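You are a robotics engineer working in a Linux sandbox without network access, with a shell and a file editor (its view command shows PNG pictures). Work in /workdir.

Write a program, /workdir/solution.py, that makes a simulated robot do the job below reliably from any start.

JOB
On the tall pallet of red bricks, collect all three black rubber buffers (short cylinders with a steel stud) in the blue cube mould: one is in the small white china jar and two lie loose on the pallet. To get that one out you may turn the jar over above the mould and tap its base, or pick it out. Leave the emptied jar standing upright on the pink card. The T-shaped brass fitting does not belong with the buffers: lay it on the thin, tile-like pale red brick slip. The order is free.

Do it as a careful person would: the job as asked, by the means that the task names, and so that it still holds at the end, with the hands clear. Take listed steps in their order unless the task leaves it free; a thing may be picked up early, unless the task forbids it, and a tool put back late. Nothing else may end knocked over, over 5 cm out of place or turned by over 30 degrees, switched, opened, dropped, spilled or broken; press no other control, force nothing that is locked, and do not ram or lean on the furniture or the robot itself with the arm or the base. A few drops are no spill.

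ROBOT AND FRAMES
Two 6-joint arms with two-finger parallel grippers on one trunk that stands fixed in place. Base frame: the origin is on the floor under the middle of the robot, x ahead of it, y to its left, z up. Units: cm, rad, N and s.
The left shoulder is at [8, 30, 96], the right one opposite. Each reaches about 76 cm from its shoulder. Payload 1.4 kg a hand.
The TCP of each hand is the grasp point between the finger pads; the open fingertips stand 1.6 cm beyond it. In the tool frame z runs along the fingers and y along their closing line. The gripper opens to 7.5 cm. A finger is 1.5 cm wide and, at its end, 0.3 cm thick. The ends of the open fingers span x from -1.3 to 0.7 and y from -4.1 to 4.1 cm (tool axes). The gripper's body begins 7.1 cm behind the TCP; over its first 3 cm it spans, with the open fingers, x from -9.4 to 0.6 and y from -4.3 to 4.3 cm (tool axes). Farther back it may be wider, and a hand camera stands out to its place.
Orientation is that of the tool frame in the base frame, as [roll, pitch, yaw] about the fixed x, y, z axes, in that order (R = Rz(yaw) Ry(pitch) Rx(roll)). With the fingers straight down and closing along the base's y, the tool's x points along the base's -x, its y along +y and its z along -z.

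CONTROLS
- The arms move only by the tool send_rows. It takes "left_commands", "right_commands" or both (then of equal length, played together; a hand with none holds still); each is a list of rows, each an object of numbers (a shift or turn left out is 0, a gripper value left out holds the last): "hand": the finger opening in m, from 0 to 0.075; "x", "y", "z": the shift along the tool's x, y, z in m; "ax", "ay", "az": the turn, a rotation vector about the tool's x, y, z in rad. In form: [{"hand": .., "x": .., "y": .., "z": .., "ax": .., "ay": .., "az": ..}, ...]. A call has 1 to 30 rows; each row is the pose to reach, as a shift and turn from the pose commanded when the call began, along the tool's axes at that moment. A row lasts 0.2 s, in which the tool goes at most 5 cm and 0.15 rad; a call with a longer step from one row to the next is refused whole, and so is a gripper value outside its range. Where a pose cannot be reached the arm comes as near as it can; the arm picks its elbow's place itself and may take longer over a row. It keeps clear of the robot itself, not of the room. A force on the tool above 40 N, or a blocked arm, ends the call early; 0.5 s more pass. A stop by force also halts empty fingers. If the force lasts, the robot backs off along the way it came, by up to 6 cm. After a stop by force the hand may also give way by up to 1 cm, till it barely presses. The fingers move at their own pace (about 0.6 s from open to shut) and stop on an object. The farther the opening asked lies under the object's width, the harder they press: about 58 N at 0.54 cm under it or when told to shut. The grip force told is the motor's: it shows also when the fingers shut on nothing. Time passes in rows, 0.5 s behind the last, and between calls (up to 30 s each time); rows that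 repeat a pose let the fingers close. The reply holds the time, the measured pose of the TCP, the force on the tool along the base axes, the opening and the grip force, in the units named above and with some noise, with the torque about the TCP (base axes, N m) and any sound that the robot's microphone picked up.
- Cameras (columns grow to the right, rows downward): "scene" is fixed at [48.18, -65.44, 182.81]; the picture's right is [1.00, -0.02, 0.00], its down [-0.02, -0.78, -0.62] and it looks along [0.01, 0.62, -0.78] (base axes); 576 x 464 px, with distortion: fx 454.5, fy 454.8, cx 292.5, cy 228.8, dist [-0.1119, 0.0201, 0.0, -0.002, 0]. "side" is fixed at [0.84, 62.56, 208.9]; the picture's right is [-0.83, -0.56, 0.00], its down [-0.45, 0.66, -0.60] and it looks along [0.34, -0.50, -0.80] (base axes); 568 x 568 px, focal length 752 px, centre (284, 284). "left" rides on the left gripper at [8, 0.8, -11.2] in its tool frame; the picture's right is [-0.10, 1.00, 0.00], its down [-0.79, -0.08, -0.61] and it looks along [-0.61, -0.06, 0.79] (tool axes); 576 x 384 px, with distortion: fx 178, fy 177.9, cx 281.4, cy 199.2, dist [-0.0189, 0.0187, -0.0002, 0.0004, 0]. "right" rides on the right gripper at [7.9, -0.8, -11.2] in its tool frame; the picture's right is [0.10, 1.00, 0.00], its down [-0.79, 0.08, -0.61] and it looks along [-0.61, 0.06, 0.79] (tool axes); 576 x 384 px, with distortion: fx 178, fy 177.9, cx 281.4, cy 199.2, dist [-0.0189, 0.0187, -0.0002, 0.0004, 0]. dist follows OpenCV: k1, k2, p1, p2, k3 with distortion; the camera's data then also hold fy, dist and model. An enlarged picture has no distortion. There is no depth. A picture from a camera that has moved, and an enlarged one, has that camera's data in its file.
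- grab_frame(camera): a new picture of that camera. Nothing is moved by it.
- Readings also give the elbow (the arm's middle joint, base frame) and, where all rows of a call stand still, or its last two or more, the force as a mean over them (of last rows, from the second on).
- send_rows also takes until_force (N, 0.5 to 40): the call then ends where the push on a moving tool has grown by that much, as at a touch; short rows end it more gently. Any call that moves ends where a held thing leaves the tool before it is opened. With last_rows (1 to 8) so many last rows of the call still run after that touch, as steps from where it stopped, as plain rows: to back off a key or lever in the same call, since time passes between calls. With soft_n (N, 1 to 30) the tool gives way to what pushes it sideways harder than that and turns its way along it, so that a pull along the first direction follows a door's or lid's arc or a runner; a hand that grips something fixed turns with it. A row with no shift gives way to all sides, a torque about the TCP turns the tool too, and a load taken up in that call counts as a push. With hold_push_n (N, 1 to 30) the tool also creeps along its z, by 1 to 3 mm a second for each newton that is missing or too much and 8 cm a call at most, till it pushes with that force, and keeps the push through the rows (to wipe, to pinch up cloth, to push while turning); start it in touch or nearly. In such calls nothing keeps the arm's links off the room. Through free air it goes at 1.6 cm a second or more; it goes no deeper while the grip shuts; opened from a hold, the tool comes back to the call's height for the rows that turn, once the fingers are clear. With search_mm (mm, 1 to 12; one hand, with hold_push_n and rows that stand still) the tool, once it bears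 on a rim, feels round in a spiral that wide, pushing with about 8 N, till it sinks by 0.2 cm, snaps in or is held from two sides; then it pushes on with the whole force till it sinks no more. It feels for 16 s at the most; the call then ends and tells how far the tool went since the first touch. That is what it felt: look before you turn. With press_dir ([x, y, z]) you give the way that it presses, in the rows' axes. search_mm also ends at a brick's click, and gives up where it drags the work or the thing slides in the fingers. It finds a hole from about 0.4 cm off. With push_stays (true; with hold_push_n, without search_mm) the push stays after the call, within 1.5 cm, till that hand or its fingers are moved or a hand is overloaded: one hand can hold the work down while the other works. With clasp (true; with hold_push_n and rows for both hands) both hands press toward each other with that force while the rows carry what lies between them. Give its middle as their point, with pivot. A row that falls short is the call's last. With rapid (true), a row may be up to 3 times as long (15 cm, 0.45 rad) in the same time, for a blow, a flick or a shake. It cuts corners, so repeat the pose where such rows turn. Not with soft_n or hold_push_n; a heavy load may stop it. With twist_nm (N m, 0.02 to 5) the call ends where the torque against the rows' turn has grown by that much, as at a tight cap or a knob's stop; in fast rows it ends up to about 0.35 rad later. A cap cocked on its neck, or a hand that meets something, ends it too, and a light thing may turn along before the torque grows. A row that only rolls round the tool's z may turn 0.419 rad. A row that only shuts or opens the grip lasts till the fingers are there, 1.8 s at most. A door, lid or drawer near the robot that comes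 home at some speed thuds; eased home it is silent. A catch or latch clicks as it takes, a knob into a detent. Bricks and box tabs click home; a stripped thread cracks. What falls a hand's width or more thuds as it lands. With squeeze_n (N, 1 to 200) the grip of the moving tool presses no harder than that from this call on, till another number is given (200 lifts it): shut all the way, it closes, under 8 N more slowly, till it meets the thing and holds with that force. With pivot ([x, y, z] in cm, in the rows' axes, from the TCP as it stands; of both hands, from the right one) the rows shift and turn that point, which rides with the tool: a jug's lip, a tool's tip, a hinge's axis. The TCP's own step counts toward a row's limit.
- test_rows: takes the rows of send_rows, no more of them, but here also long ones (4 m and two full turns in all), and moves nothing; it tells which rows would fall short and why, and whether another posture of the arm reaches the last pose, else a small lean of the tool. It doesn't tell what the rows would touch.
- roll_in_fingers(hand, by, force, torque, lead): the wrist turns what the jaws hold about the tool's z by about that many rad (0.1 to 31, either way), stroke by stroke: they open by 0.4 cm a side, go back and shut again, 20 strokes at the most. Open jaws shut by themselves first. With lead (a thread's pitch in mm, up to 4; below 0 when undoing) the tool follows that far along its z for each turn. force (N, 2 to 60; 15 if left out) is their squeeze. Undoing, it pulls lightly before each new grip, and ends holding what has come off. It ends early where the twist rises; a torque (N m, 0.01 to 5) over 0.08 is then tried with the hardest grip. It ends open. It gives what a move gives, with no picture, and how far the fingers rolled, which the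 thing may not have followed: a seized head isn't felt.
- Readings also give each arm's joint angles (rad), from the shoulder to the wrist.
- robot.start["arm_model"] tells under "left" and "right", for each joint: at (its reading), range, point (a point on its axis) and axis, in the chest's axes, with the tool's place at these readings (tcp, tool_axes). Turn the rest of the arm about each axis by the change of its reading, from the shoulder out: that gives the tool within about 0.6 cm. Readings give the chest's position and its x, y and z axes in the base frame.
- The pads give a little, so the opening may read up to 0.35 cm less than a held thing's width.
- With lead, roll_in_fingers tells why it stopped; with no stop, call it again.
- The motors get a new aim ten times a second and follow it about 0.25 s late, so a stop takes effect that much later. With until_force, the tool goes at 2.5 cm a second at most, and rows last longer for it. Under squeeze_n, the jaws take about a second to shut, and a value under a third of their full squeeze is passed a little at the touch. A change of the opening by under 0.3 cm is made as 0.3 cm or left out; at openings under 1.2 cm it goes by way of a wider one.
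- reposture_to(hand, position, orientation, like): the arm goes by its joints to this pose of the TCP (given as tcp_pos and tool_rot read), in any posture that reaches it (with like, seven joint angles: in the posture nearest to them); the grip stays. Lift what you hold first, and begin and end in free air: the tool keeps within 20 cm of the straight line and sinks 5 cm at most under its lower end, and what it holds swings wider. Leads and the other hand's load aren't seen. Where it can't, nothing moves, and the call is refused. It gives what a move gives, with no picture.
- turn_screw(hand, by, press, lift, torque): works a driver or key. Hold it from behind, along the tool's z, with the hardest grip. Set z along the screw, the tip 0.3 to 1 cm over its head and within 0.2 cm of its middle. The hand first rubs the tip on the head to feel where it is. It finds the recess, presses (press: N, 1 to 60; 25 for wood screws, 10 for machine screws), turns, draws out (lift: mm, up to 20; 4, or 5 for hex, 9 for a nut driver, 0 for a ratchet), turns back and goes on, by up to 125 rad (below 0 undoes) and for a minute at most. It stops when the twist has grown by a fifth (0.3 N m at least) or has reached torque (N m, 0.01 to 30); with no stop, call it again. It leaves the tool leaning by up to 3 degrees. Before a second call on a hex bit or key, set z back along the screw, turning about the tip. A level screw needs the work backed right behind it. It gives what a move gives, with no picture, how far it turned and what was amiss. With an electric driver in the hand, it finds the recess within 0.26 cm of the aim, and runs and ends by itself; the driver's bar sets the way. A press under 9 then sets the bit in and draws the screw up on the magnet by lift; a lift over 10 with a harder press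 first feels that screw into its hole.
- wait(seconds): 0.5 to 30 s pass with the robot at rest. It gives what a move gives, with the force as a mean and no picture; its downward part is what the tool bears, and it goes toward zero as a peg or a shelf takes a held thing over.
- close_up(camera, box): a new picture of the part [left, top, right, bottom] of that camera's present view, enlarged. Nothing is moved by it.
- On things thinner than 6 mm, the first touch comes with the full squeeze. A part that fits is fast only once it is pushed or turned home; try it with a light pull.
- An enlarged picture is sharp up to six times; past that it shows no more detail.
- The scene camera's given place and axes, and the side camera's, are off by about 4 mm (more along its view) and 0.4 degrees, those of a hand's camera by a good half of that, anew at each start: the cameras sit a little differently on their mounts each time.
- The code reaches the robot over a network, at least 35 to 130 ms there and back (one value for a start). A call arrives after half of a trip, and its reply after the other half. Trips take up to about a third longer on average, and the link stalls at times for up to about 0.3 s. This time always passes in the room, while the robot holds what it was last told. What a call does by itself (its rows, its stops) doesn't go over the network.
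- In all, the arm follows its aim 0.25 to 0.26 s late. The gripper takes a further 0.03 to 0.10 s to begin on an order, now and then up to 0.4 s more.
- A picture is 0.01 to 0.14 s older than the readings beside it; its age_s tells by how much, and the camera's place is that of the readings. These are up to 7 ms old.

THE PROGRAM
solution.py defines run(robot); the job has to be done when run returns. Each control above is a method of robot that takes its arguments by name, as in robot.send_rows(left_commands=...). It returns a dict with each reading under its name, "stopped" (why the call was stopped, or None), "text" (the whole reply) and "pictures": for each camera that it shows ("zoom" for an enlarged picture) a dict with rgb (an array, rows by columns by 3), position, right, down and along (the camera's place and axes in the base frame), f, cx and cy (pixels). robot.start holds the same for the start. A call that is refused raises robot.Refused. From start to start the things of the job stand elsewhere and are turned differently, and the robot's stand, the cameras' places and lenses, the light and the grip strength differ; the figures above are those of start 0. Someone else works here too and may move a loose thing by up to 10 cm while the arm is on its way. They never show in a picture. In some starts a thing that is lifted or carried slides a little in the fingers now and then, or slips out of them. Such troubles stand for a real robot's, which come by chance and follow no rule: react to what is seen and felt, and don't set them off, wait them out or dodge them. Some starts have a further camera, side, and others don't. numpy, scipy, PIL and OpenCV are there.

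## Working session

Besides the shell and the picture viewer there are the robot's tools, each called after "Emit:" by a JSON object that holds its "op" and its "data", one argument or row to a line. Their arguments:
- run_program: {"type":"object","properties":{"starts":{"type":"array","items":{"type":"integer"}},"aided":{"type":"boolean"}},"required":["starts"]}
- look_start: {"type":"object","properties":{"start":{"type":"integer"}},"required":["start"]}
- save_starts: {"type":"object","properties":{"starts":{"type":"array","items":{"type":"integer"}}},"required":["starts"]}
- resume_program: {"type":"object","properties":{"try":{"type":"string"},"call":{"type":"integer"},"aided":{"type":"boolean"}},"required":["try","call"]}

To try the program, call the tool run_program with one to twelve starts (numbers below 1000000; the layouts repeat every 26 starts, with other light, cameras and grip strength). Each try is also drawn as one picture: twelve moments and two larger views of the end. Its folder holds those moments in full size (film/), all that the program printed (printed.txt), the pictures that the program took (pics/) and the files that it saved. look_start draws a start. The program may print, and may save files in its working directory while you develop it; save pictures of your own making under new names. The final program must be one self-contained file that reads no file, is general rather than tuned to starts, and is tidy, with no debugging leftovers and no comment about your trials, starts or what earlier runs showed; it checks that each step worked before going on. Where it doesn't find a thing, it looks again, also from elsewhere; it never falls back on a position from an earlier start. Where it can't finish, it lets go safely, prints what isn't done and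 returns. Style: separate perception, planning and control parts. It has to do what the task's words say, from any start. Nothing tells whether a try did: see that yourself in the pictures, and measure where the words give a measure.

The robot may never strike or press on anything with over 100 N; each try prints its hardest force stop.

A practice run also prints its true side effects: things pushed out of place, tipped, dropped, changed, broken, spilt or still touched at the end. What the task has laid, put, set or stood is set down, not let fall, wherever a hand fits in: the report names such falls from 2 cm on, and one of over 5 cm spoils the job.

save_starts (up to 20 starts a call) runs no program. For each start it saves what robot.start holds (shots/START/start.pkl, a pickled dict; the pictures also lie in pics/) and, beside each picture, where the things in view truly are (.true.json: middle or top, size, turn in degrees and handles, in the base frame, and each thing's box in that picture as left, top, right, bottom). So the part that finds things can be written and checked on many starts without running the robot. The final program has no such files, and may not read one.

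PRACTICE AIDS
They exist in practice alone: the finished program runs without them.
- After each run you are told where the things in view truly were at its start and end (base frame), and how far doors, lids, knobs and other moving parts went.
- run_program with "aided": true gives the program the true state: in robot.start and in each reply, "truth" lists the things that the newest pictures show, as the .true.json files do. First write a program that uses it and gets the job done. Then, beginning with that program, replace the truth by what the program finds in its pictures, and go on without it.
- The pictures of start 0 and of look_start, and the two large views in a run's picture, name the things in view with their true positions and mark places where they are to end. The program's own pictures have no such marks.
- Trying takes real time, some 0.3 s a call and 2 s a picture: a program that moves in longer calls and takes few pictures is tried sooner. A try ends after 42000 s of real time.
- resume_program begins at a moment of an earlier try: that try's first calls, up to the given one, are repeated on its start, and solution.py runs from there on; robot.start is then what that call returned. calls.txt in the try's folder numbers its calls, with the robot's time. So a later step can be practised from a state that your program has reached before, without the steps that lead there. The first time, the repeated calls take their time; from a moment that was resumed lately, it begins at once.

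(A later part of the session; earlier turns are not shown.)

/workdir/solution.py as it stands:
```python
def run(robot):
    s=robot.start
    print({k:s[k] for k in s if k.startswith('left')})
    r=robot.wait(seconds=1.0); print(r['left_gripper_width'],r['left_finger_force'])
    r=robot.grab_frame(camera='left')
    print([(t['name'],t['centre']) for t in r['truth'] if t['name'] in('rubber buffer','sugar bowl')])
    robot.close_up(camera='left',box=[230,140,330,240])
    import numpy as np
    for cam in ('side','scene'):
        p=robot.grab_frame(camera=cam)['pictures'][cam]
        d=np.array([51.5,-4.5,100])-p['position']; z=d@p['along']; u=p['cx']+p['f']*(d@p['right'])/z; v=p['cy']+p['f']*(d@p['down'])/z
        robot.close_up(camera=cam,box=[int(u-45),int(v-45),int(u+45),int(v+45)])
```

View /workdir/v/a.png

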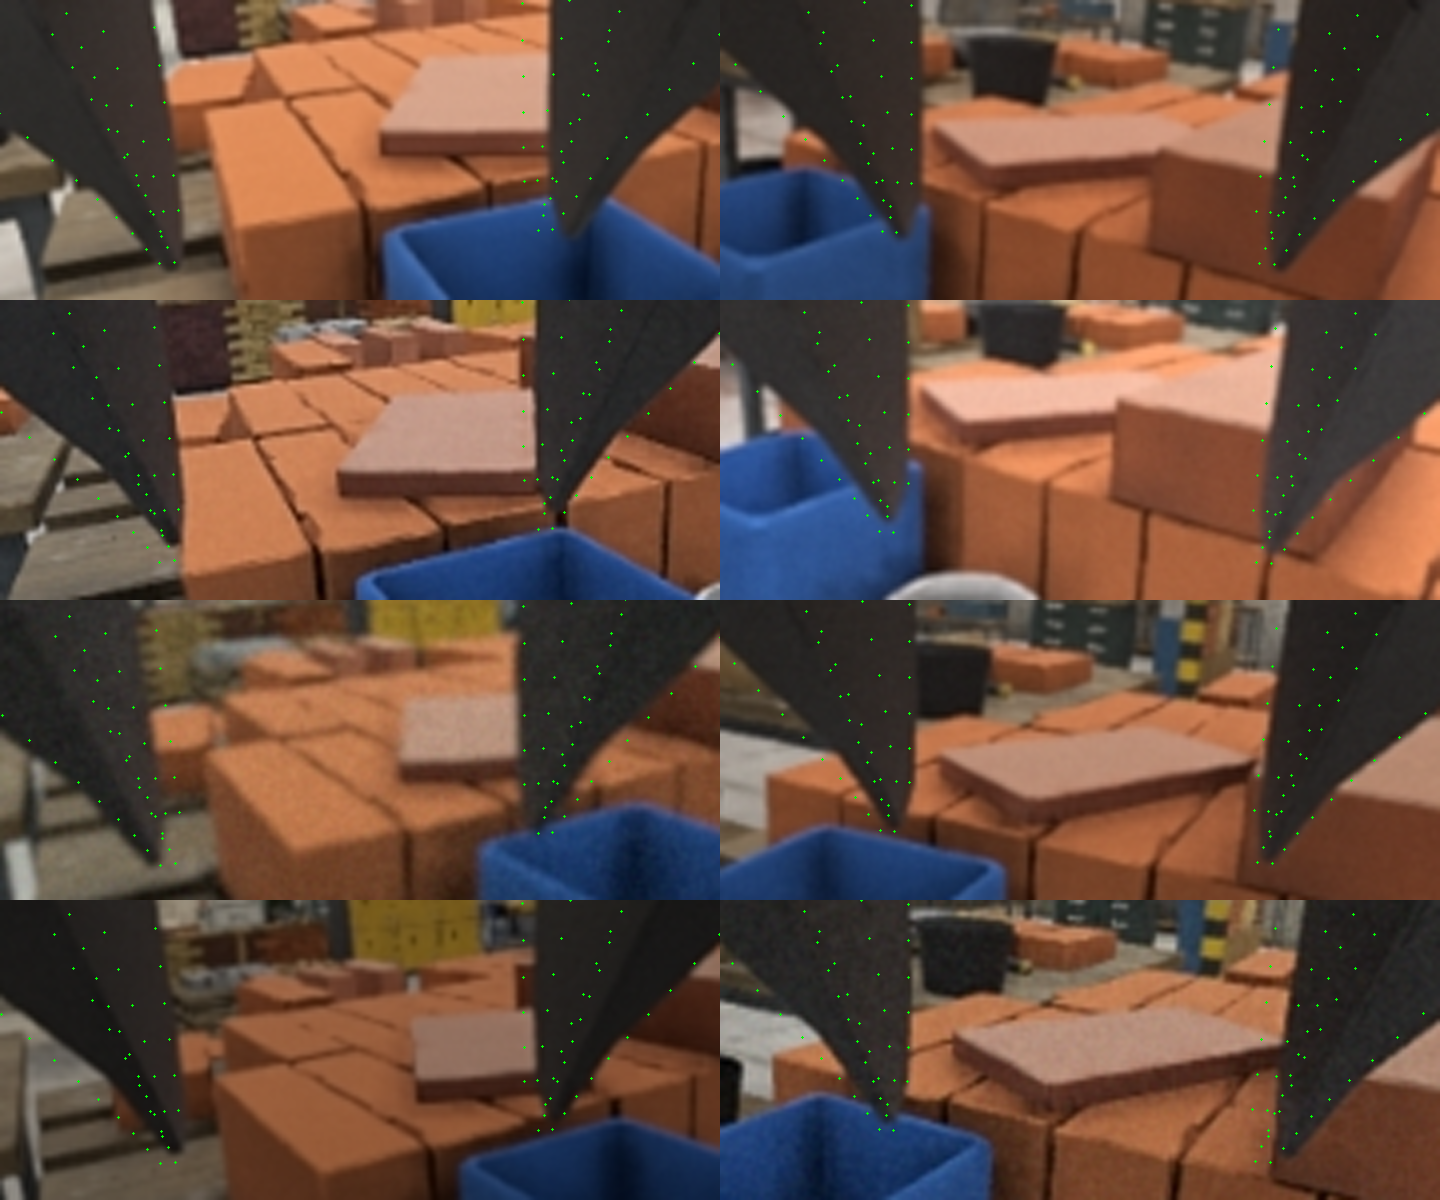

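```bash
cd /workdir && ./mkfinal.sh; cat mkfinal.sh; wc -l src/*.py
```

```text
long 313
long 434
long 1221
1826 solution.py
#!/bin/bash
cd /workdir; cat src/*.py | grep -v "^ *\(say\|trace\)(" > solution.py; python -m pyflakes solution.py 2>/dev/null | head; python -c "import ast;ast.parse(open('solution.py').read())"; awk 'length>120{print "long",NR}' solution.py; wc -l solution.py
  142 src/10_geometry.py
  225 src/20_models.py
  258 src/30_perception.py
  352 src/35_world.py
   71 src/40_kinematics.py
  279 src/50_planning.py
  152 src/60_control.py
  362 src/70_job.py
 1841 total
```

```bash
cd /workdir && cat src/60_control.py src/70_job.py
```

```text
# =============================================================================
# Control
# =============================================================================

BRISK, GENTLE = (3.5, 0.12), (1.0, 0.04)    # most that a row shifts and turns
ROWS_PER_CALL = 30
PLAY = np.array([0.2, 0.5, 0.45, 0.35, 0.3, 0.3]) * DEG     # by which friction holds each joint back
SAG_LIMIT = 1.3 * DEG
FULL_OPENING = 7.5
FIXED_CAMERA_SPREAD = np.r_[[0.5] * 3, [0.5 * DEG] * 3]


def photograph(robot, camera, gains, masks, focus=None, radius=0.0):
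    """A camera's whole view, and an enlarged one of a ball about a point if that is in it."""
    views = [View(robot.grab_frame(camera=camera)['pictures'][camera], gains, masks)]
    if focus is not None:
        (pixel,), (depth,) = views[0].project(focus[None])
        half = max(radius * views[0].focal[0] / max(depth, 5.0), 40)
        low, high = np.maximum(pixel - half, 0), np.minimum(pixel + half, views[0].size)
        if depth > 1 and (high - low).min() > half:
            reply = robot.close_up(camera=camera, box=[int(v) for v in (*low, *high)])
            views.append(View(reply['pictures']['zoom'], gains, masks))
    return views


def rows_through(poses, pace):
    """Poses along a path, one for each row, that start and end slowly."""
    steps = np.array([difference(b, a) for a, b in zip(poses, poses[1:])])
    lengths = np.maximum(np.linalg.norm(steps[:, :3], axis=1) / pace[0],
                         np.linalg.norm(steps[:, 3:], axis=1) / pace[1])
    marks = np.r_[0, np.cumsum(lengths + 1e-6)]
    shares = np.linspace(0, 1, int(np.ceil(1.3 * marks[-1])) + 1)[1:]
    shares -= 0.3 * np.sin(2 * np.pi * shares) / (2 * np.pi)
    places = np.minimum(np.interp(shares * marks[-1], marks, np.arange(len(marks))), len(steps) - 1e-9)
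    return [nudged(poses[int(at)], steps[int(at)] * (at % 1)) for at in places]


def rows_within_limits(start, aims):
    """The aims, with more of them put in where a step is too long for one row."""
    rows = []
    for last, aim in zip([start, *aims], aims):
        step = difference(aim, last)
        count = int(max(np.linalg.norm(step[:3]) / 4.8, np.linalg.norm(step[3:]) / 0.145)) + 1
        rows += [nudged(last, step * (k + 1) / count) for k in range(count)]
    return rows


class Arm:
    """One arm with its hand and camera. Poses given to it are true ones, as the camera tells them."""

    def __init__(self, robot, side):
        start = robot.start
        self.robot, self.side = robot, side
        self.kinematics = Kinematics(start['arm_model'][side], np.array(start['chest position']))
        self.gains = white_balance(start['pictures'][side]['rgb'])
        self.note(start)
        self.aim = self.reading
        self.lead = np.zeros(6)     # the share of each joint's aim that only overcomes friction
        self.error = np.zeros(6)    # true less read pose, in axes that turn with the arm's base
        self.looked_from = None
        self.load = None
        self.way = None             # by which the hand has come down among the things

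    def note(self, reply):
        self.reading = pose(reply[f'{self.side}_tcp_pos'],
                            Rotation.from_euler('xyz', reply[f'{self.side}_tool_rot']).as_matrix())
        self.opening = reply[f'{self.side}_gripper_width']

    def corrected(self, tools, sign):
        swing = about(2, self.kinematics.bearing(tools[..., :3, 3]))
        R = swing @ turn(sign * self.error[3:]) @ np.swapaxes(swing, -1, -2)
        return pose(tools[..., :3, 3] + sign * swing @ self.error[:3], R @ tools[..., :3, :3])

    def as_read(self, tools):
        return self.corrected(tools, -1)

    @property
    def tool(self):
        return self.corrected(self.reading, 1)

    def station(self, bearing, reach, height, tilt):
        """A tool pose that looks outward along a bearing from the arm's base; the tilt is in degrees."""
        return pose(self.kinematics.base * [1, 1, 0] + about(2, bearing) @ [reach, 0, height],
                    tool_axes(bearing, tilt * DEG))

    def send(self, aims, opening=None, **options):
        """Play rows; False if the call was cut short."""
        rows = []
        for aim in aims:
            step = inverse(self.aim) @ aim
            rows.append(dict(zip(('x', 'y', 'z', 'ax', 'ay', 'az'),
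                                 map(float, np.r_[step[:3, 3] / 100, turn_of(step[:3, :3])]))))
            if opening is not None:
                rows[-1]['hand'] = opening / 100
        reply = self.robot.send_rows(**{f'{self.side}_commands': rows}, **options)
        self.note(reply)
        played = not reply['stopped'] and ('out of reach' not in reply['text'] or aims[-1] is self.aim)
        self.aim = aims[-1]
        if not played:
            self.reckon_afresh()
        return played

    def reckon_afresh(self):
        """Take the arm to be commanded to where it is."""
        self.aim, self.lead = self.reading, np.zeros(6)

    def follow(self, tools, pace=GENTLE, opening=None):
        """Move through poses, aiming beyond them by what the joints lose to friction and weight."""
        goals = np.array(rows_through([self.reading, *self.as_read(np.array(tools))], pace))
        now, aimed = self.kinematics.joints(np.array([self.reading, self.aim]))[0]
        angles = self.kinematics.joints(goals)[0]
        sag, leads = np.clip(aimed - now - self.lead, -SAG_LIMIT, SAG_LIMIT), []
        for step in np.diff(angles, axis=0, prepend=now[None]):
            self.lead = np.clip(self.lead + 4 * step, -PLAY, PLAY)
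            leads.append(self.lead + sag)
        aims = goals @ inverse(self.kinematics.place(angles)[0]) @ self.kinematics.place(angles + leads)[0]
        aims = rows_within_limits(self.aim, aims)
        return all(self.send(aims[i:i + ROWS_PER_CALL], opening) for i in range(0, len(aims), ROWS_PER_CALL))

    def pause(self):
        self.note(self.robot.wait(seconds=1.0))

    def set_fingers(self, opening, **options):
        self.send([self.aim] * 2, opening, **options)

    def hand_pieces(self):
        return [apply(self.reading, block) for block in hand_blocks(self.opening)]

    def pieces(self):
        """Convex pieces of the arm and the hand, which hide things from the fixed cameras."""
        joints = self.kinematics.place(self.kinematics.joints(self.reading)[0])[1]
        ball = LINK_RADIUS * lathe([(0.7, -1.1), (1.3, 0), (0.7, 1.1)], 8)
        return self.hand_pieces() + [np.r_[a + ball, b + ball] for a, b in zip(joints, joints[1:])]

    def sight(self, focus=None):
        """Pictures from the hand, and how far off the hand's pose may be in them."""
        point = None if focus is None else apply(self.reading @ inverse(self.tool), focus.middle[None])[0]
        radius = focus and focus.shape.radius + 2.5
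        views = photograph(self.robot, self.side, self.gains, self.hand_pieces(), point, radius)
        spread = np.r_[[1.0] * 3, [3.5 * DEG] * 3]
        if self.looked_from is not None:
            moved = difference(self.reading, self.looked_from)
            spread *= min(0.6, 0.2 + 0.015 * np.linalg.norm(moved[:3]) + 0.2 * np.linalg.norm(moved[3:]))
        return Sight(views, self.reading, difference(self.tool, self.reading)), spread

    def adopt(self, sight):
        """Take over the pose error that was found in a sight."""
        swing = about(2, self.kinematics.bearing(self.reading[:3, 3]))
        self.error = (sight.error.reshape(2, 3) @ swing).ravel()
        self.looked_from = self.reading


# =============================================================================
# The job
# =============================================================================

NEAR, LAST_LOOK = 3.0, 2.0      # heights of the looks close above a grip and a release
MAX_STEPS, MAX_TRIES, MAX_SEARCHES = 40, 5, 10
# Places of a hand for a survey: turn off the line to the mould, reach, height, tilt in degrees.
VIEWPOINTS = [(0.0, 36, 116, 38), (0.45, 34, 120, 42), (-0.4, 34, 120, 42)]


class Setback(Exception):
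    """A step did not turn out as planned."""


def require(condition, complaint):
    if not condition:
        raise Setback(complaint)


def close_to(tool, other, shift, angle):
    change = difference(tool, other)
    return np.linalg.norm(change[:3]) < shift and np.linalg.norm(change[3:]) < angle


@dataclass
class Load:
    """A thing between the fingers."""
    thing: Thing
    grip: Grip
    held: np.ndarray        # its pose in the tool frame
    origin: Way             # by which it was taken

    @property
    def points(self):
        return apply(self.held, self.thing.shape.skin)


class Job:
    def __init__(self, robot):
        self.robot = robot
        self.arms = [Arm(robot, side) for side in ('left', 'right')]
        self.world = World()

    def planner(self, arm):
        return Planner(arm.kinematics, arm.as_read, self.world)

    # ---- getting about ------------------------------------------------------

    def follow(self, arm, tools, pace=GENTLE, opening=None):
        """Move through poses and check that the load has come along."""
        played = arm.follow(tools, pace, opening)
        if arm.load and not played:
            arm.pause()
        if arm.load and not arm.load.grip.is_on(arm.opening):
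            load, arm.load = arm.load, None
            self.world.note_fall(load.thing, (arm.tool @ load.held)[:3, 3])
            say('LOST', load.thing.shape.name, arm.tool[:3, 3], arm.opening)
            raise Setback('it slipped out of the fingers')
        require(played or close_to(arm.tool, tools[-1], 2.5, 0.2), 'the arm was stopped on its way')

    def move(self, arm, tools, pace=GENTLE, opening=None):
        """Through free air, urging the arm on where friction or its load keeps it short."""
        self.follow(arm, tools, pace, opening)
        for attempt in range(3):
            if not close_to(arm.tool, tools[-1], 1.0, 0.1):
                if attempt == 1:
                    arm.reckon_afresh()
                self.follow(arm, tools[-1:])
        require(close_to(arm.tool, tools[-1], 2.5, 0.2), 'the arm did not get there')

    def descend(self, arm, way, start, end, slack=1.8):
        """Down a way, which counts as blocked if the hand stays further off than the slack."""
        arm.way = way
        self.follow(arm, way.between(start, end))
        require(close_to(arm.tool, way.at(end), slack, 0.12), 'something is in the way')

    def rise(self, arm, height):
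        """Up again by the way that the hand came down."""
        if arm.way:
            self.move(arm, arm.way.up_from(arm.tool, height))
            arm.way = None

    def travel(self, arm, tool, opening=None):
        """Go to a pose on a path that is clear of the things."""
        path = self.planner(arm).plan_path(arm.tool, tool, opening or arm.opening, arm.load and arm.load.points)
        self.move(arm, path, BRISK, opening)

    def unfold(self, arm):
        """Raise the hand straight up, clear of the pallet's edge."""
        x, y, z = arm.reading[:3, 3] - arm.kinematics.base * [1, 1, 0]
        bearing, reach = np.arctan2(y, x), np.hypot(x, y)
        self.move(arm, [arm.station(bearing, reach, max(z, 100), 12),
                        arm.station(bearing, min(reach, 28), 116, 42)], BRISK)

    def park(self, arm):
        rest = arm.station(np.sign(arm.kinematics.base[1]) * 10 * DEG, 26, 116, 42)
        if not close_to(arm.tool, rest, 6.0, 0.5):
            self.travel(arm, rest)

    def give_way_to(self, arm):
        for other in self.arms:
            if other is not arm:
                self.park(other)

    # ---- looking ------------------------------------------------------------

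    def look(self, arm, focus=None):
        """Bring the world, the hand's true pose and that of its load up to date."""
        sight, spread = arm.sight(focus)
        if arm.load:
            shown = held_pose(sight, arm.load.thing.shape, arm.load.held)
            say('held', None if shown is None else difference(shown, arm.load.held) / [1, 1, 1, DEG, DEG, DEG], arm.opening)
            arm.load.held = arm.load.held if shown is None else shown
            sight.views = [view.behind(apply(arm.reading, arm.load.points)) for view in sight.views]
        self.world.observe(sight, spread, focus)
        arm.adopt(sight)
        for thing in self.world.things:
            thing.sure |= thing.seen > MIN_SEEN and thing.support > MIN_SUPPORT
        trace('look', self, arm, sight, focus)
        return sight

    def look_for(self, arm, thing):
        """Look at a thing, and again from further back if it does not show; whether it does."""
        self.look(arm, thing)
        if not self.world.shows(thing):
            back = -4.5 * about(2, heading_of(arm.tool))[:, 0]
            self.travel(arm, shifted(arm.tool, back + UP * 1.5))
            self.look(arm, thing)
        return self.world.shows(thing)

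    def overview(self, camera, anywhere):
        """Look at the whole pallet through a fixed camera."""
        self.give_way_to(None)
        gains = white_balance(self.robot.start['pictures'][camera]['rgb'])
        views = photograph(self.robot, camera, gains, [piece for arm in self.arms for piece in arm.pieces()])
        sight = Sight(views, views[0].camera)
        self.world.observe(sight, FIXED_CAMERA_SPREAD)
        self.take_in(sight, anywhere)
        trace('overview', self, None, sight, None)

    def survey(self, arm, viewpoint, anywhere):
        """Look at the pallet from a hand."""
        swerve, reach, height, tilt = viewpoint
        self.give_way_to(arm)
        bearing = 0.6 * arm.kinematics.bearing(self.world.centre) + swerve * np.sign(arm.kinematics.base[1])
        self.travel(arm, arm.station(bearing, reach, height, tilt), FULL_OPENING)
        sight = self.look(arm)
        self.world.prune(sight)
        self.take_in(sight, anywhere)
        trace('survey', self, arm, sight, None)

    def take_in(self, sight, anywhere):
        self.world.discover(sight)
        self.world.map_stack(sight)
        self.world.discover(sight, anywhere)

    def take_stock(self, anywhere):
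        """Look from the usual places, and from further ones while something is lacking."""
        self.overview('scene', False)
        for viewpoint in VIEWPOINTS:
            for arm in self.arms:
                self.survey(arm, viewpoint, anywhere)
            if self.world.lacking() and viewpoint is VIEWPOINTS[0] and 'side' in self.robot.start['pictures']:
                self.overview('side', False)
            self.world.presume(JAR)
            if not self.missing():
                break
            self.world.fallen.update(self.missing())
        self.world.presume(MOULD)
        say('lacking', [s.name for s in self.world.lacking()])

    # ---- handling -----------------------------------------------------------

    def choose(self, thing):
        """The arm, grip and grasp with which a thing is moved most easily."""
        def plans(options):
            return sorted(((arm, grip, *self.planner(arm).plan_transfer(thing, grip, near))
                           for arm, grip, near, *_ in options), key=lambda plan: plan[3])

        arm, grip, choice, cost = plans(plans(itertools.product(self.arms, GRIPS[thing.shape], [None]))[:3])[0]
        say('choose', _name(thing.shape), thing.place, arm.side, GRIPS[thing.shape].index(grip), 'cost %.1f' % cost, choice[:3] / DEG)
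        require(bearable(cost, thing), f'no hand gets at the {thing.shape.name}')
        return arm, grip, choice

    def pick(self, arm, thing, grip, choice):
        """Take the thing and lift it, looking again and again on the way down."""
        planner, form = self.planner(arm), thing.shape

        def way():
            return planner.grasps(thing, grip, choice[None, :3]).select(0)

        def confirm():
            planned = way().key
            self.look(arm, thing)
            if not self.world.shows(thing):
                self.world.forget(thing)
                raise Setback('it is not where it was')
            require(thing.shape is form and close_to(way().key, planned, 2.0, 0.25), 'it has been moved')

        self.travel(arm, way().at(HOVER), grip.opening)
        confirm()
        choice, cost = planner.plan_transfer(thing, grip, choice)
        say('refined %.1f %.1f' % (cost, planner.grasp_costs(thing, grip, choice[None, :3])[0]), choice[:3] / DEG)
        require(bearable(cost, thing), 'there is no room for the hand')
        for start, end in ((HOVER, NEAR), (NEAR, 0)):
            self.descend(arm, way(), start, end)
            confirm()
        say('at grip, off', arm.tool[:3, 3] - way().key[:3, 3])
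        for within in (0.35, 0.5):
            if not close_to(arm.tool, way().key, within, 0.1):
                self.follow(arm, [way().key])
                say('corrected, off', arm.tool[:3, 3] - way().key[:3, 3])
        require(close_to(arm.tool, way().key, 1.0, 0.15), 'the fingers did not get to it')
        arm.set_fingers(0.0, squeeze_n=grip.squeeze)
        say('gripped', arm.opening)
        if not grip.is_on(arm.opening):
            arm.set_fingers(grip.opening)
            if thing.tries > 1:
                self.world.forget(thing)
            raise Setback('the fingers missed it')
        origin = way()
        held = inverse(arm.tool) @ thing.pose
        held[1, 3] = (inverse(origin.key) @ thing.pose)[1, 3]
        arm.load = Load(thing, grip, held, origin)
        self.world.things.remove(thing)
        self.rise(arm, SITES[thing.kind].raised)

    def place(self, arm):
        """Bring the load to its site and set it down there."""
        planner, load = self.planner(arm), arm.load
        thing, site = load.thing, SITES[load.thing.kind]
        target = self.world.one(site.shape)

        def way():
            return planner.releases(thing.shape, load.held, load.grip, choice[None]).select(0)

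        def plan(near):
            found, cost = planner.plan_release(thing, load.held, load.grip, near)
            say('release cost %.1f' % cost, found / [1, 1, DEG, DEG, DEG, 1, 1, DEG])
            require(cost < 2.2 * CLASH, 'there is no room to set it down')
            return found

        choice = plan(None)
        for _ in range(4):
            above = way().at(site.lowered)
            self.travel(arm, above)
            require(self.look_for(arm, target), 'its site does not show')
            choice = plan(choice)
            if close_to(above, way().at(site.lowered), 2.0, 0.2):
                break
        else:
            raise Setback('its site does not stay put')
        self.descend(arm, way(), site.lowered, LAST_LOOK, slack=max(1.8, site.lowered / 4))
        self.look(arm, target)
        require(close_to(way().key, arm.way.key, 2.0, 0.3), 'its site has been moved')
        arm.way = way()
        self.follow(arm, way().between(LAST_LOOK, -0.15))
        say('at release, off', arm.tool[:3, 3] - way().key[:3, 3], arm.opening)
        if 0.3 < arm.tool[2, 3] - way().key[2, 3] < 0.9:      # any higher, it rests on something
            self.follow(arm, [way().at(-0.15)])
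            say('corrected, off', arm.tool[:3, 3] - way().key[:3, 3])
        if thing.shape.usual is TEE:
            thing.shape, load.held = TEE, load.held @ thing.shape.rest
        self.let_go(arm, target.place[2] + site.floor, max(site.lowered, 7.0))

    def put_back(self, arm):
        """Set the load down again where it was taken."""
        load = arm.load
        height = SITES[load.thing.kind].raised
        self.travel(arm, load.origin.at(height))
        self.look(arm)
        arm.way = load.origin
        self.follow(arm, load.origin.between(height, 0))
        self.let_go(arm, load.thing.place[2], HOVER)

    def let_go(self, arm, level, height):
        """Open the fingers, draw them up clear and see where the thing has come to rest."""
        load, arm.load = arm.load, None
        at, thing = arm.tool @ load.held, load.thing
        middle = at[:3, 3] + at[:3, 2] * thing.shape.height / 2
        thing.pose, thing.spread = flat_pose(*middle[:2], level, yaw_of(at)), 0.6
        self.world.things.append(thing)
        arm.set_fingers(load.grip.opening)
        if arm.opening < load.grip.opening - 0.3:       # they bear on something that must not come along
            arm.set_fingers(max(arm.opening - 0.35, 0.0))
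        self.rise(arm, height)
        self.world.prune(self.look(arm, thing))

    def attempt(self, step, *arguments):
        """Whether a step went through."""
        try:
            step(*arguments)
            return True
        except Setback as setback:
            print(f'{step.__name__}: {setback}')
            say('SETBACK', step.__name__, setback)
            return False

    def transfer(self, thing):
        """Move a thing to its site. Whatever goes wrong, the hand ends empty and above the things."""
        arm, grip, choice = self.choose(thing)
        self.give_way_to(arm)
        self.attempt(self.pick, arm, thing, grip, choice)
        for step in (self.place, self.place, self.place, self.put_back, self.put_back):
            if arm.load:
                site = SITES[thing.kind]
                self.attempt(self.rise, arm, max(site.raised, site.lowered))
            if arm.load:
                self.attempt(step, arm)
        if arm.load:
            self.let_go(arm, thing.place[2], HOVER)
        self.rise(arm, HOVER + 3)
        require(thing in self.world.things and self.is_done(thing), f'the {thing.shape.name} is not in its place')

    # ---- the whole ----------------------------------------------------------

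    def is_done(self, thing):
        target = self.world.one(SITES[thing.kind].shape)
        return target is not None and SITES[thing.kind].bears(target, thing) and not self.world.contents(thing)

    def missing(self):
        return [shape for shape in self.world.lacking() if shape is not THICK_BRICK]

    def undone(self):
        return [t for t in self.world.things if t.kind in SITES and not self.is_done(t)]

    def next_thing(self):
        """First the buffer in the jar, then the jar, then the loose things from the front; hard ones last."""
        ready = [t for t in self.undone() if t.tries < MAX_TRIES and not self.world.contents(t)
                 and self.world.one(SITES[t.kind].shape)]
        return min(ready, default=None, key=lambda t: (
            t.tries // 2, self.world.vessel_of(t) is None, t.kind is not JAR, t.kind is TEE, t.place[0]))

    def work(self):
        """Move one thing after another; take stock at the start, when something goes missing, and at the end."""
        searches, checked, given_up = 0, False, []
        for _ in range(MAX_STEPS):
            thing = self.next_thing()
            if searches < MAX_SEARCHES and (self.missing() != given_up or not (thing or checked)):
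                self.attempt(self.take_stock, searches > 0)
                searches, checked, given_up = searches + 1, True, self.missing()
            elif thing:
                thing.tries += not self.attempt(self.transfer, thing)
                checked = False
            else:
                break

    def run(self):
        try:
            for arm in self.arms:
                self.unfold(arm)
            self.work()
            self.give_way_to(None)
        except (Setback, self.robot.Refused) as trouble:
            print(f'Stopped: {trouble}')
        left = [f'{shape.name} not found' for shape in self.missing()]
        left += [f'{thing.shape.name} not in its place' for thing in self.undone()]
        print('Not done: ' + ', '.join(left) if left else 'Done.')


def run(robot):
    Job(robot).run()
```

```bash
cd /workdir && cat src/10_geometry.py src/20_models.py
```

```text
"""Collect three rubber buffers in the cube mould, stand the emptied jar on the
card and lay the brass tee on the brick slip.

Parts: geometry, models, perception, planning, control, and the job itself.
Lengths are in cm, angles in rad, poses are 4 x 4 matrices in the base frame.
"""
import copy
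import itertools
from dataclasses import dataclass, field, replace
from functools import reduce

import cv2
import numpy as np
from scipy.spatial.transform import Rotation

# =============================================================================
# Geometry
# =============================================================================

UP = np.array([0.0, 0.0, 1.0])
DEG = np.pi / 180


def unit(v):
    v = np.asarray(v, float)
    return v / np.maximum(np.linalg.norm(v, axis=-1, keepdims=True), 1e-9)


def turn(vector):
    return Rotation.from_rotvec(vector).as_matrix()


def turn_of(matrix):
    return Rotation.from_matrix(matrix).as_rotvec()


def pose(position, axes=np.eye(3)):
    position = np.asarray(position, float)
    T = np.zeros(np.broadcast_shapes(position.shape[:-1], axes.shape[:-2]) + (4, 4))
    T[..., :3, :3], T[..., :3, 3], T[..., 3, 3] = axes, position, 1.0
    return T


def flat_pose(x, y, z, yaw=0.0):
    return pose([x, y, z], about(2, yaw))


def inverse(T):
    back = np.swapaxes(T[..., :3, :3], -1, -2)
    return pose(-(back @ T[..., :3, 3:])[..., 0], back)


def apply(T, points):
    """Points (n x 3) moved by one pose, or by each of many."""
    return points @ np.swapaxes(T[..., :3, :3], -1, -2) + T[..., None, :3, 3]


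def shifted(T, shift):
    return pose(T[..., :3, 3] + shift, T[..., :3, :3])


def nudged(T, change):
    """The pose shifted by change[:3] and turned about its origin by change[3:]."""
    return pose(T[:3, 3] + change[:3], turn(change[3:]) @ T[:3, :3])


def difference(T, origin):
    """The change by which nudged() turns the origin pose into T."""
    return np.r_[T[:3, 3] - origin[:3, 3], turn_of(T[:3, :3] @ origin[:3, :3].T)]


def yaw_of(T):
    return np.arctan2(T[..., 1, 0], T[..., 0, 0])


def about(axis, angles):
    """Turns about the x (0), y (1) or z (2) axis."""
    angles = np.asarray(angles, float)
    i, j = (axis + 1) % 3, (axis + 2) % 3
    R = np.zeros(angles.shape + (3, 3))
    R[..., axis, axis] = 1
    R[..., i, i] = R[..., j, j] = np.cos(angles)
    R[..., j, i] = np.sin(angles)
    R[..., i, j] = -R[..., j, i]
    return R


def rotate(R, vectors):
    return (R @ np.asarray(vectors, float)[..., None])[..., 0]


def search(cost, low, high, count=120, rounds=12, near=None):
    """The cheapest point found in a box, and its cost, by differential evolution."""
    rng = np.random.default_rng(0)
    low, high = np.asarray(low, float), np.asarray(high, float)
    trials = rng.uniform(low, high, (6 * count, len(low)))
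    if near is not None:
        trials = near + (trials - near) * np.linspace(0, 0.6, len(trials))[:, None]
    best, costs = trials[:0], np.zeros(0)
    for _ in range(rounds):
        trials, costs = np.r_[best, trials], np.r_[costs, cost(trials)]
        order = np.argsort(costs)[:count // 5]
        best, costs = trials[order], costs[order]
        a, b, c = rng.integers(len(best), size=(3, count))
        trials = np.clip(best[np.minimum(a, b)] + rng.uniform(0.3, 0.9, (count, 1)) * (best[b] - best[c])
                         + rng.normal(0, 0.01, (count, len(low))) * (high - low), low, high)
    return best[0], costs[0]


def lathe(profile, count=32):
    """Points of a solid of revolution about z from its (radius, height) pairs."""
    a = np.linspace(0, 2 * np.pi, count, endpoint=False)
    return np.concatenate([np.c_[r * np.cos(a), r * np.sin(a), np.full(count, z)]
                           for r, z in profile])


def slab(half_x, half_y, heights, corner=0.0):
    """Points of an upright box with rounded corners."""
    ring = []
    for k, (sx, sy) in enumerate([(1, 1), (-1, 1), (-1, -1), (1, -1)]):
        for a in (k + np.linspace(0, 1, 4 if corner else 1)) * np.pi / 2:
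            ring.append([sx * (half_x - corner) + corner * np.cos(a),
                         sy * (half_y - corner) + corner * np.sin(a)])
    return np.array([[x, y, z] for z in heights for x, y in ring])


def _depth(*excess):
    outside = np.sqrt(sum(np.maximum(e, 0) ** 2 for e in excess))
    return np.where(outside > 0, outside, reduce(np.maximum, excess))


def box_distance(p, half_x, half_y, low, high):
    """Signed distance of points from an upright box about the z axis."""
    return _depth(np.abs(p[..., 0]) - half_x, np.abs(p[..., 1]) - half_y,
                  np.maximum(low - p[..., 2], p[..., 2] - high))


def cylinder_distance(p, radius, low, high):
    return _depth(np.hypot(p[..., 0], p[..., 1]) - radius,
                  np.maximum(low - p[..., 2], p[..., 2] - high))


# =============================================================================
# Models of the things and of the hand
# =============================================================================

PALLET_TOP = 94.5
BOARD_WIDTH = 15.5          # of the pallet's free boards in front of the bricks and to their left
BRICK_HEIGHT = 11.2
BRICK_TOP = PALLET_TOP + BRICK_HEIGHT

BUFFER_RADIUS, BUFFER_BODY, BUFFER_HEIGHT, STUD_RADIUS = 1.95, 2.9, 4.8, 0.39
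MOULD_HALF, MOULD_INNER, MOULD_FLOOR, MOULD_HEIGHT = 5.8, 5.0, 0.8, 10.8
JAR_HEIGHT, JAR_FLOOR, JAR_MOUTH, JAR_RIM, JAR_BELLY = 6.5, 0.8, 3.4, 3.9, 4.45
JAR_PLAY = 0.9              # how far off the jar's middle a buffer can stand in it
TEE_RADIUS, TEE_REACH = 1.05, 2.35
TEE_LENGTH, TEE_WIDTH = 2 * TEE_REACH, TEE_REACH + TEE_RADIUS
CARD_HALF, CARD_HEIGHT = (6.35, 3.8), 0.2
SLIP_HALF, SLIP_HEIGHT = (10.0, 5.6), 1.8
THICK_HALF, THICK_HEIGHT = (11.9, 5.6), 5.7
BEVEL = 0.22                # of a brick's edges


@dataclass
class Part:
    """A convex piece whose outline shows in pictures."""
    points: np.ndarray
    cue: str                # picture cue that is higher inside the outline than outside
    hidden_by: tuple = ()   # other parts that swallow this one's outline
    weight: float = 1.0     # how surely its outline shows
    facing: np.ndarray = None   # a flat face shows only from this side


@dataclass(eq=False)
class Shape:
    """A kind of thing. Its origin is the middle of its foot."""
    name: str
    level: float            # height of the surface that it stands on
    height: float
    radius: float
    parts: list
    distance: callable      # signed distance of points in its own frame
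    symmetry: float = 0.0   # turn about z after which it looks the same; 0 if round
    skin: np.ndarray = None     # points of its surface, if it is ever carried
    usual: 'Shape' = None       # if this is a toppled form: the usual one,
    rest: np.ndarray = None     # and the pose of that in this one's frame

    @property
    def kind(self):
        return self.usual or self


@dataclass(eq=False)
class Thing:
    shape: Shape
    pose: np.ndarray
    seen: float = 0.0       # share of its outline that lay in the last pictures
    support: float = 0.0    # share of that which was found there
    spread: float = 1.0     # how far off its place may be
    sure: bool = False      # whether a hand has seen it again since it was found
    tries: int = 0          # failed attempts to move it

    @property
    def kind(self):
        return self.shape.kind

    @property
    def place(self):
        return self.pose[:3, 3]

    @property
    def middle(self):
        return self.place + self.pose[:3, 2] * self.shape.height / 2

    @property
    def credit(self):
        """How well the last pictures bear it out, allowing for chance matches."""
        return self.support - 0.2 * (1 - self.seen) - 0.03 * (self.shape is not self.kind)

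    @property
    def hull(self):
        return apply(self.pose, np.concatenate([part.points for part in self.shape.parts]))

    def distance(self, points):
        T = self.pose.astype(points.dtype)
        return self.shape.distance((points - T[:3, 3]) @ T[:3, :3])


def _buffer_distance(p):
    return np.minimum(cylinder_distance(p, BUFFER_RADIUS, 0, BUFFER_BODY),
                      cylinder_distance(p, STUD_RADIUS, 0, BUFFER_HEIGHT))


def _mould_distance(p):
    return np.maximum(box_distance(p, MOULD_HALF, MOULD_HALF, 0, MOULD_HEIGHT),
                      -box_distance(p, MOULD_INNER, MOULD_INNER, -99, 99))


def _jar_distance(p):
    outer = np.interp(p[..., 2], [0, 3.2, 5.8], [3.0, JAR_BELLY, JAR_RIM])
    return np.maximum(cylinder_distance(p, outer, 0, JAR_HEIGHT),
                      JAR_MOUTH - np.hypot(p[..., 0], p[..., 1]))


def _tee_distance(p):
    p = p - UP * TEE_RADIUS
    return np.minimum(cylinder_distance(p[..., [1, 2, 0]], TEE_RADIUS, -TEE_REACH, TEE_REACH),
                      cylinder_distance(p[..., [0, 2, 1]], TEE_RADIUS, 0, TEE_REACH))


def _tee_parts():
    """The run lies along x and the branch along y; each ends in a wider socket."""
    def tube(order, radius, start, end):
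        return lathe([(radius, start), (radius, end)], 16)[:, order] + UP * TEE_RADIUS
    along_x, along_y = [2, 0, 1], [0, 2, 1]
    tubes = [tube(along_x, 0.87, -1.3, 1.3), tube(along_y, 0.87, 0, 1.3),
             tube(along_x, TEE_RADIUS, 1.3, TEE_REACH), tube(along_x, TEE_RADIUS, -TEE_REACH, -1.3),
             tube(along_y, TEE_RADIUS, 1.3, TEE_REACH)]
    return [Part(t, 'brass', tuple(j for j in range(5) if j != i)) for i, t in enumerate(tubes)]


def _block(name, level, half, height, parts):
    return Shape(name, level, height, float(np.hypot(*half)), parts,
                 lambda p: box_distance(p, *half, 0, height), np.pi)


def _pale_brick(name, half, height):
    top = np.r_[slab(*half, [height - BEVEL]), slab(*np.subtract(half, BEVEL), [height])]
    body = np.r_[top, top * [1, 1, -1] + UP * height]
    return _block(name, BRICK_TOP, half, height, [Part(top, 'light', facing=UP), Part(body, 'pale', weight=0.4)])


def _toppled(shape, axes, symmetry, *further_parts):
    """A shape as it rests when it is turned about its middle."""
    rest = pose(-axes[:, 2] * shape.height / 2, axes)
    heights = apply(rest, shape.skin)[:, 2]
    rest = shifted(rest, -UP * heights.min())
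    parts = [replace(part, points=apply(rest, part.points), facing=None if part.facing is None else axes @ part.facing)
             for part in [*shape.parts, *further_parts]]
    return Shape(shape.name, shape.level, np.ptp(heights), 2.6, parts,
                 lambda p: shape.distance(apply(inverse(rest), p)), symmetry, apply(rest, shape.skin), shape, rest)


BUFFER = Shape('buffer', PALLET_TOP, BUFFER_HEIGHT, BUFFER_RADIUS, [
    Part(lathe([(1.94, BUFFER_BODY - 0.13), (1.94, BUFFER_BODY)]), 'light', facing=UP),
    Part(lathe([(1.94, 0), (1.94, 0.16)]), 'light', facing=-UP),
    Part(lathe([(1.94, 0.16), (1.94, BUFFER_BODY - 0.13)]), 'dark', (0, 1))], _buffer_distance,
    skin=np.r_[lathe([(BUFFER_RADIUS, z) for z in (0, 1.5, BUFFER_BODY)], 16), lathe([(1.1, 0)], 8),
               [[0, 0, 0], [0, 0, BUFFER_HEIGHT]]])
MOULD = Shape('mould', PALLET_TOP, MOULD_HEIGHT, 8.0, [
    Part(np.r_[slab(MOULD_HALF, MOULD_HALF, [0.4, 10.55], 0.9),
               slab(5.5, 5.5, [0.1, MOULD_HEIGHT], 0.7)], 'blue'),
    Part(slab(MOULD_INNER, MOULD_INNER, [MOULD_HEIGHT], 0.4), 'dark', weight=0.2, facing=UP)],
    _mould_distance, np.pi / 2)
JAR = Shape('jar', PALLET_TOP, JAR_HEIGHT, JAR_BELLY, [
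    Part(lathe([(2.88, 0), (3.88, 1.7), (4.32, 2.5), (JAR_BELLY, 3.3), (4.36, 4.1), (4.14, 4.8), (3.8, 5.6)]),
         'light', (1,)),
    Part(lathe([(3.8, 5.85), (3.96, 6.2), (3.75, JAR_HEIGHT)]), 'light', (0,)),
    Part(lathe([(JAR_MOUTH, 6.4)]), 'dark', weight=0.3, facing=UP)], _jar_distance,
    skin=lathe([(2.9, 0), (JAR_BELLY, 3.0), (JAR_RIM, JAR_HEIGHT)], 20))
TEE = Shape('tee', PALLET_TOP, 2 * TEE_RADIUS, 2.6, _tee_parts(), _tee_distance, 2 * np.pi,
            np.concatenate([part.points[::2] for part in _tee_parts()[2:]]))
CARD = _block('card', PALLET_TOP, CARD_HALF, CARD_HEIGHT, [Part(slab(*CARD_HALF, [CARD_HEIGHT]), 'pink', facing=UP)])
SLIP = _pale_brick('slip', SLIP_HALF, SLIP_HEIGHT)
THICK_BRICK = _pale_brick('thick brick', THICK_HALF, THICK_HEIGHT)
# The stack's origin is its front left corner; it reaches back along x and to the right.
STACK = Shape('stack', PALLET_TOP, BRICK_HEIGHT, 200.0, [],
              lambda p: box_distance(p - [50, -50, 0], 50, 50, 0, BRICK_HEIGHT))
PALLET = Shape('pallet', PALLET_TOP, 0.0, 200.0, [], lambda p: p[..., 2])
FLAT = (PALLET, CARD, SLIP)     # surfaces that things are set down on

LYING_BUFFER = _toppled(BUFFER, about(1, np.pi / 2), 2 * np.pi,
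                        Part(lathe([(STUD_RADIUS, BUFFER_BODY), (STUD_RADIUS, BUFFER_HEIGHT)], 8), 'light', (0, 2), 0.5))
TEE_ON_BRANCH = _toppled(TEE, about(0, -np.pi / 2), np.pi)
TEE_ON_END = _toppled(TEE, about(1, np.pi / 2), 2 * np.pi)
TOPPLED = {BUFFER: [LYING_BUFFER], TEE: [TEE_ON_BRANCH, TEE_ON_END]}


def holds(vessel, thing):
    """Whether the thing is inside the mould or the jar."""
    if thing.kind not in (BUFFER, TEE):
        return False
    x, y, _ = apply(inverse(vessel.pose), thing.middle[None])[0]
    if vessel.shape is MOULD:
        return max(abs(x), abs(y)) < MOULD_INNER
    return vessel.shape is JAR and np.hypot(x, y) < JAR_MOUTH


# A finger in the tool frame, as cross-sections: z, its -x edge, its thickness.
FINGER_EDGE = 0.65
FINGER_SECTIONS = np.array([[1.6, -0.6, 0.3], [0.0, -1.9, 0.6], [-1.4, -3.0, 1.0],
                            [-2.85, -4.2, 1.45], [-4.05, -5.8, 1.8], [-5.0, -7.9, 2.1],
                            [-5.5, -9.4, 2.25], [-7.0, -9.4, 2.25]])
PAD_AHEAD = 0.55            # how far ahead of the TCP the tips of tilted fingers grip
HAND_AXIS = -4.4            # tool x of the wrist's roll axis


def hand_blocks(opening):
    """Convex pieces of the hand (tool frame) that can hide things from its camera."""
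    finger = np.array([[x, y, z] for z, edge, thick in FINGER_SECTIONS
                       for x in (FINGER_EDGE + 0.1, edge) for y in (-0.15, thick + 0.15)])
    finger[:, 1] += opening / 2
    finger[:, 2] += 0.15
    body = np.r_[slab(5.2, 4.8, [-8.8, -6.8]), lathe([(3.0, -14.0)], 12)] + [HAND_AXIS, 0, 0]
    return [finger, finger * [1, -1, 1], body]


def finger_points(opening):
    """Points on the edges and faces of both fingers (tool frame)."""
    heights = np.r_[np.arange(1.6, -6.0, -0.6), -7.0]
    edges, thicks = (np.interp(-heights, -FINGER_SECTIONS[:, 0], FINGER_SECTIONS[:, k]) for k in (1, 2))
    finger = np.array([[x, opening / 2 + y, z] for z, edge, thick in zip(heights, edges, thicks)
                       for x, y in ((FINGER_EDGE, thick), (edge, thick), (FINGER_EDGE, 0), (edge, 0),
                                    ((FINGER_EDGE + edge) / 2, thick))])
    return np.r_[finger, finger * [1, -1, 1]]


# Balls (x, y, z, radius) that fill the hand's rail, motors, camera stalk and camera.
HAND_BALLS = np.array(
    [[x, y, -7.9, 0.95] for x in np.linspace(-8.6, -0.2, 7) for y in np.linspace(-3.5, 3.5, 6)
     if abs(x - HAND_AXIS) > 4 or abs(y) > 3]
    + [[HAND_AXIS, 0, z, 3.0] for z in (-11.0, -13.5, -16.0, -18.5)] + [[-9.0, 0, -16.6, 3.2]]
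    + [[x, 0, -12.1, 1.0] for x in np.arange(-1, 7.5, 1.2)]
    + [[8.7, y, -12.1, 1.6] for y in (-0.8, 0.8)])
LINK_RADIUS = 3.8
```

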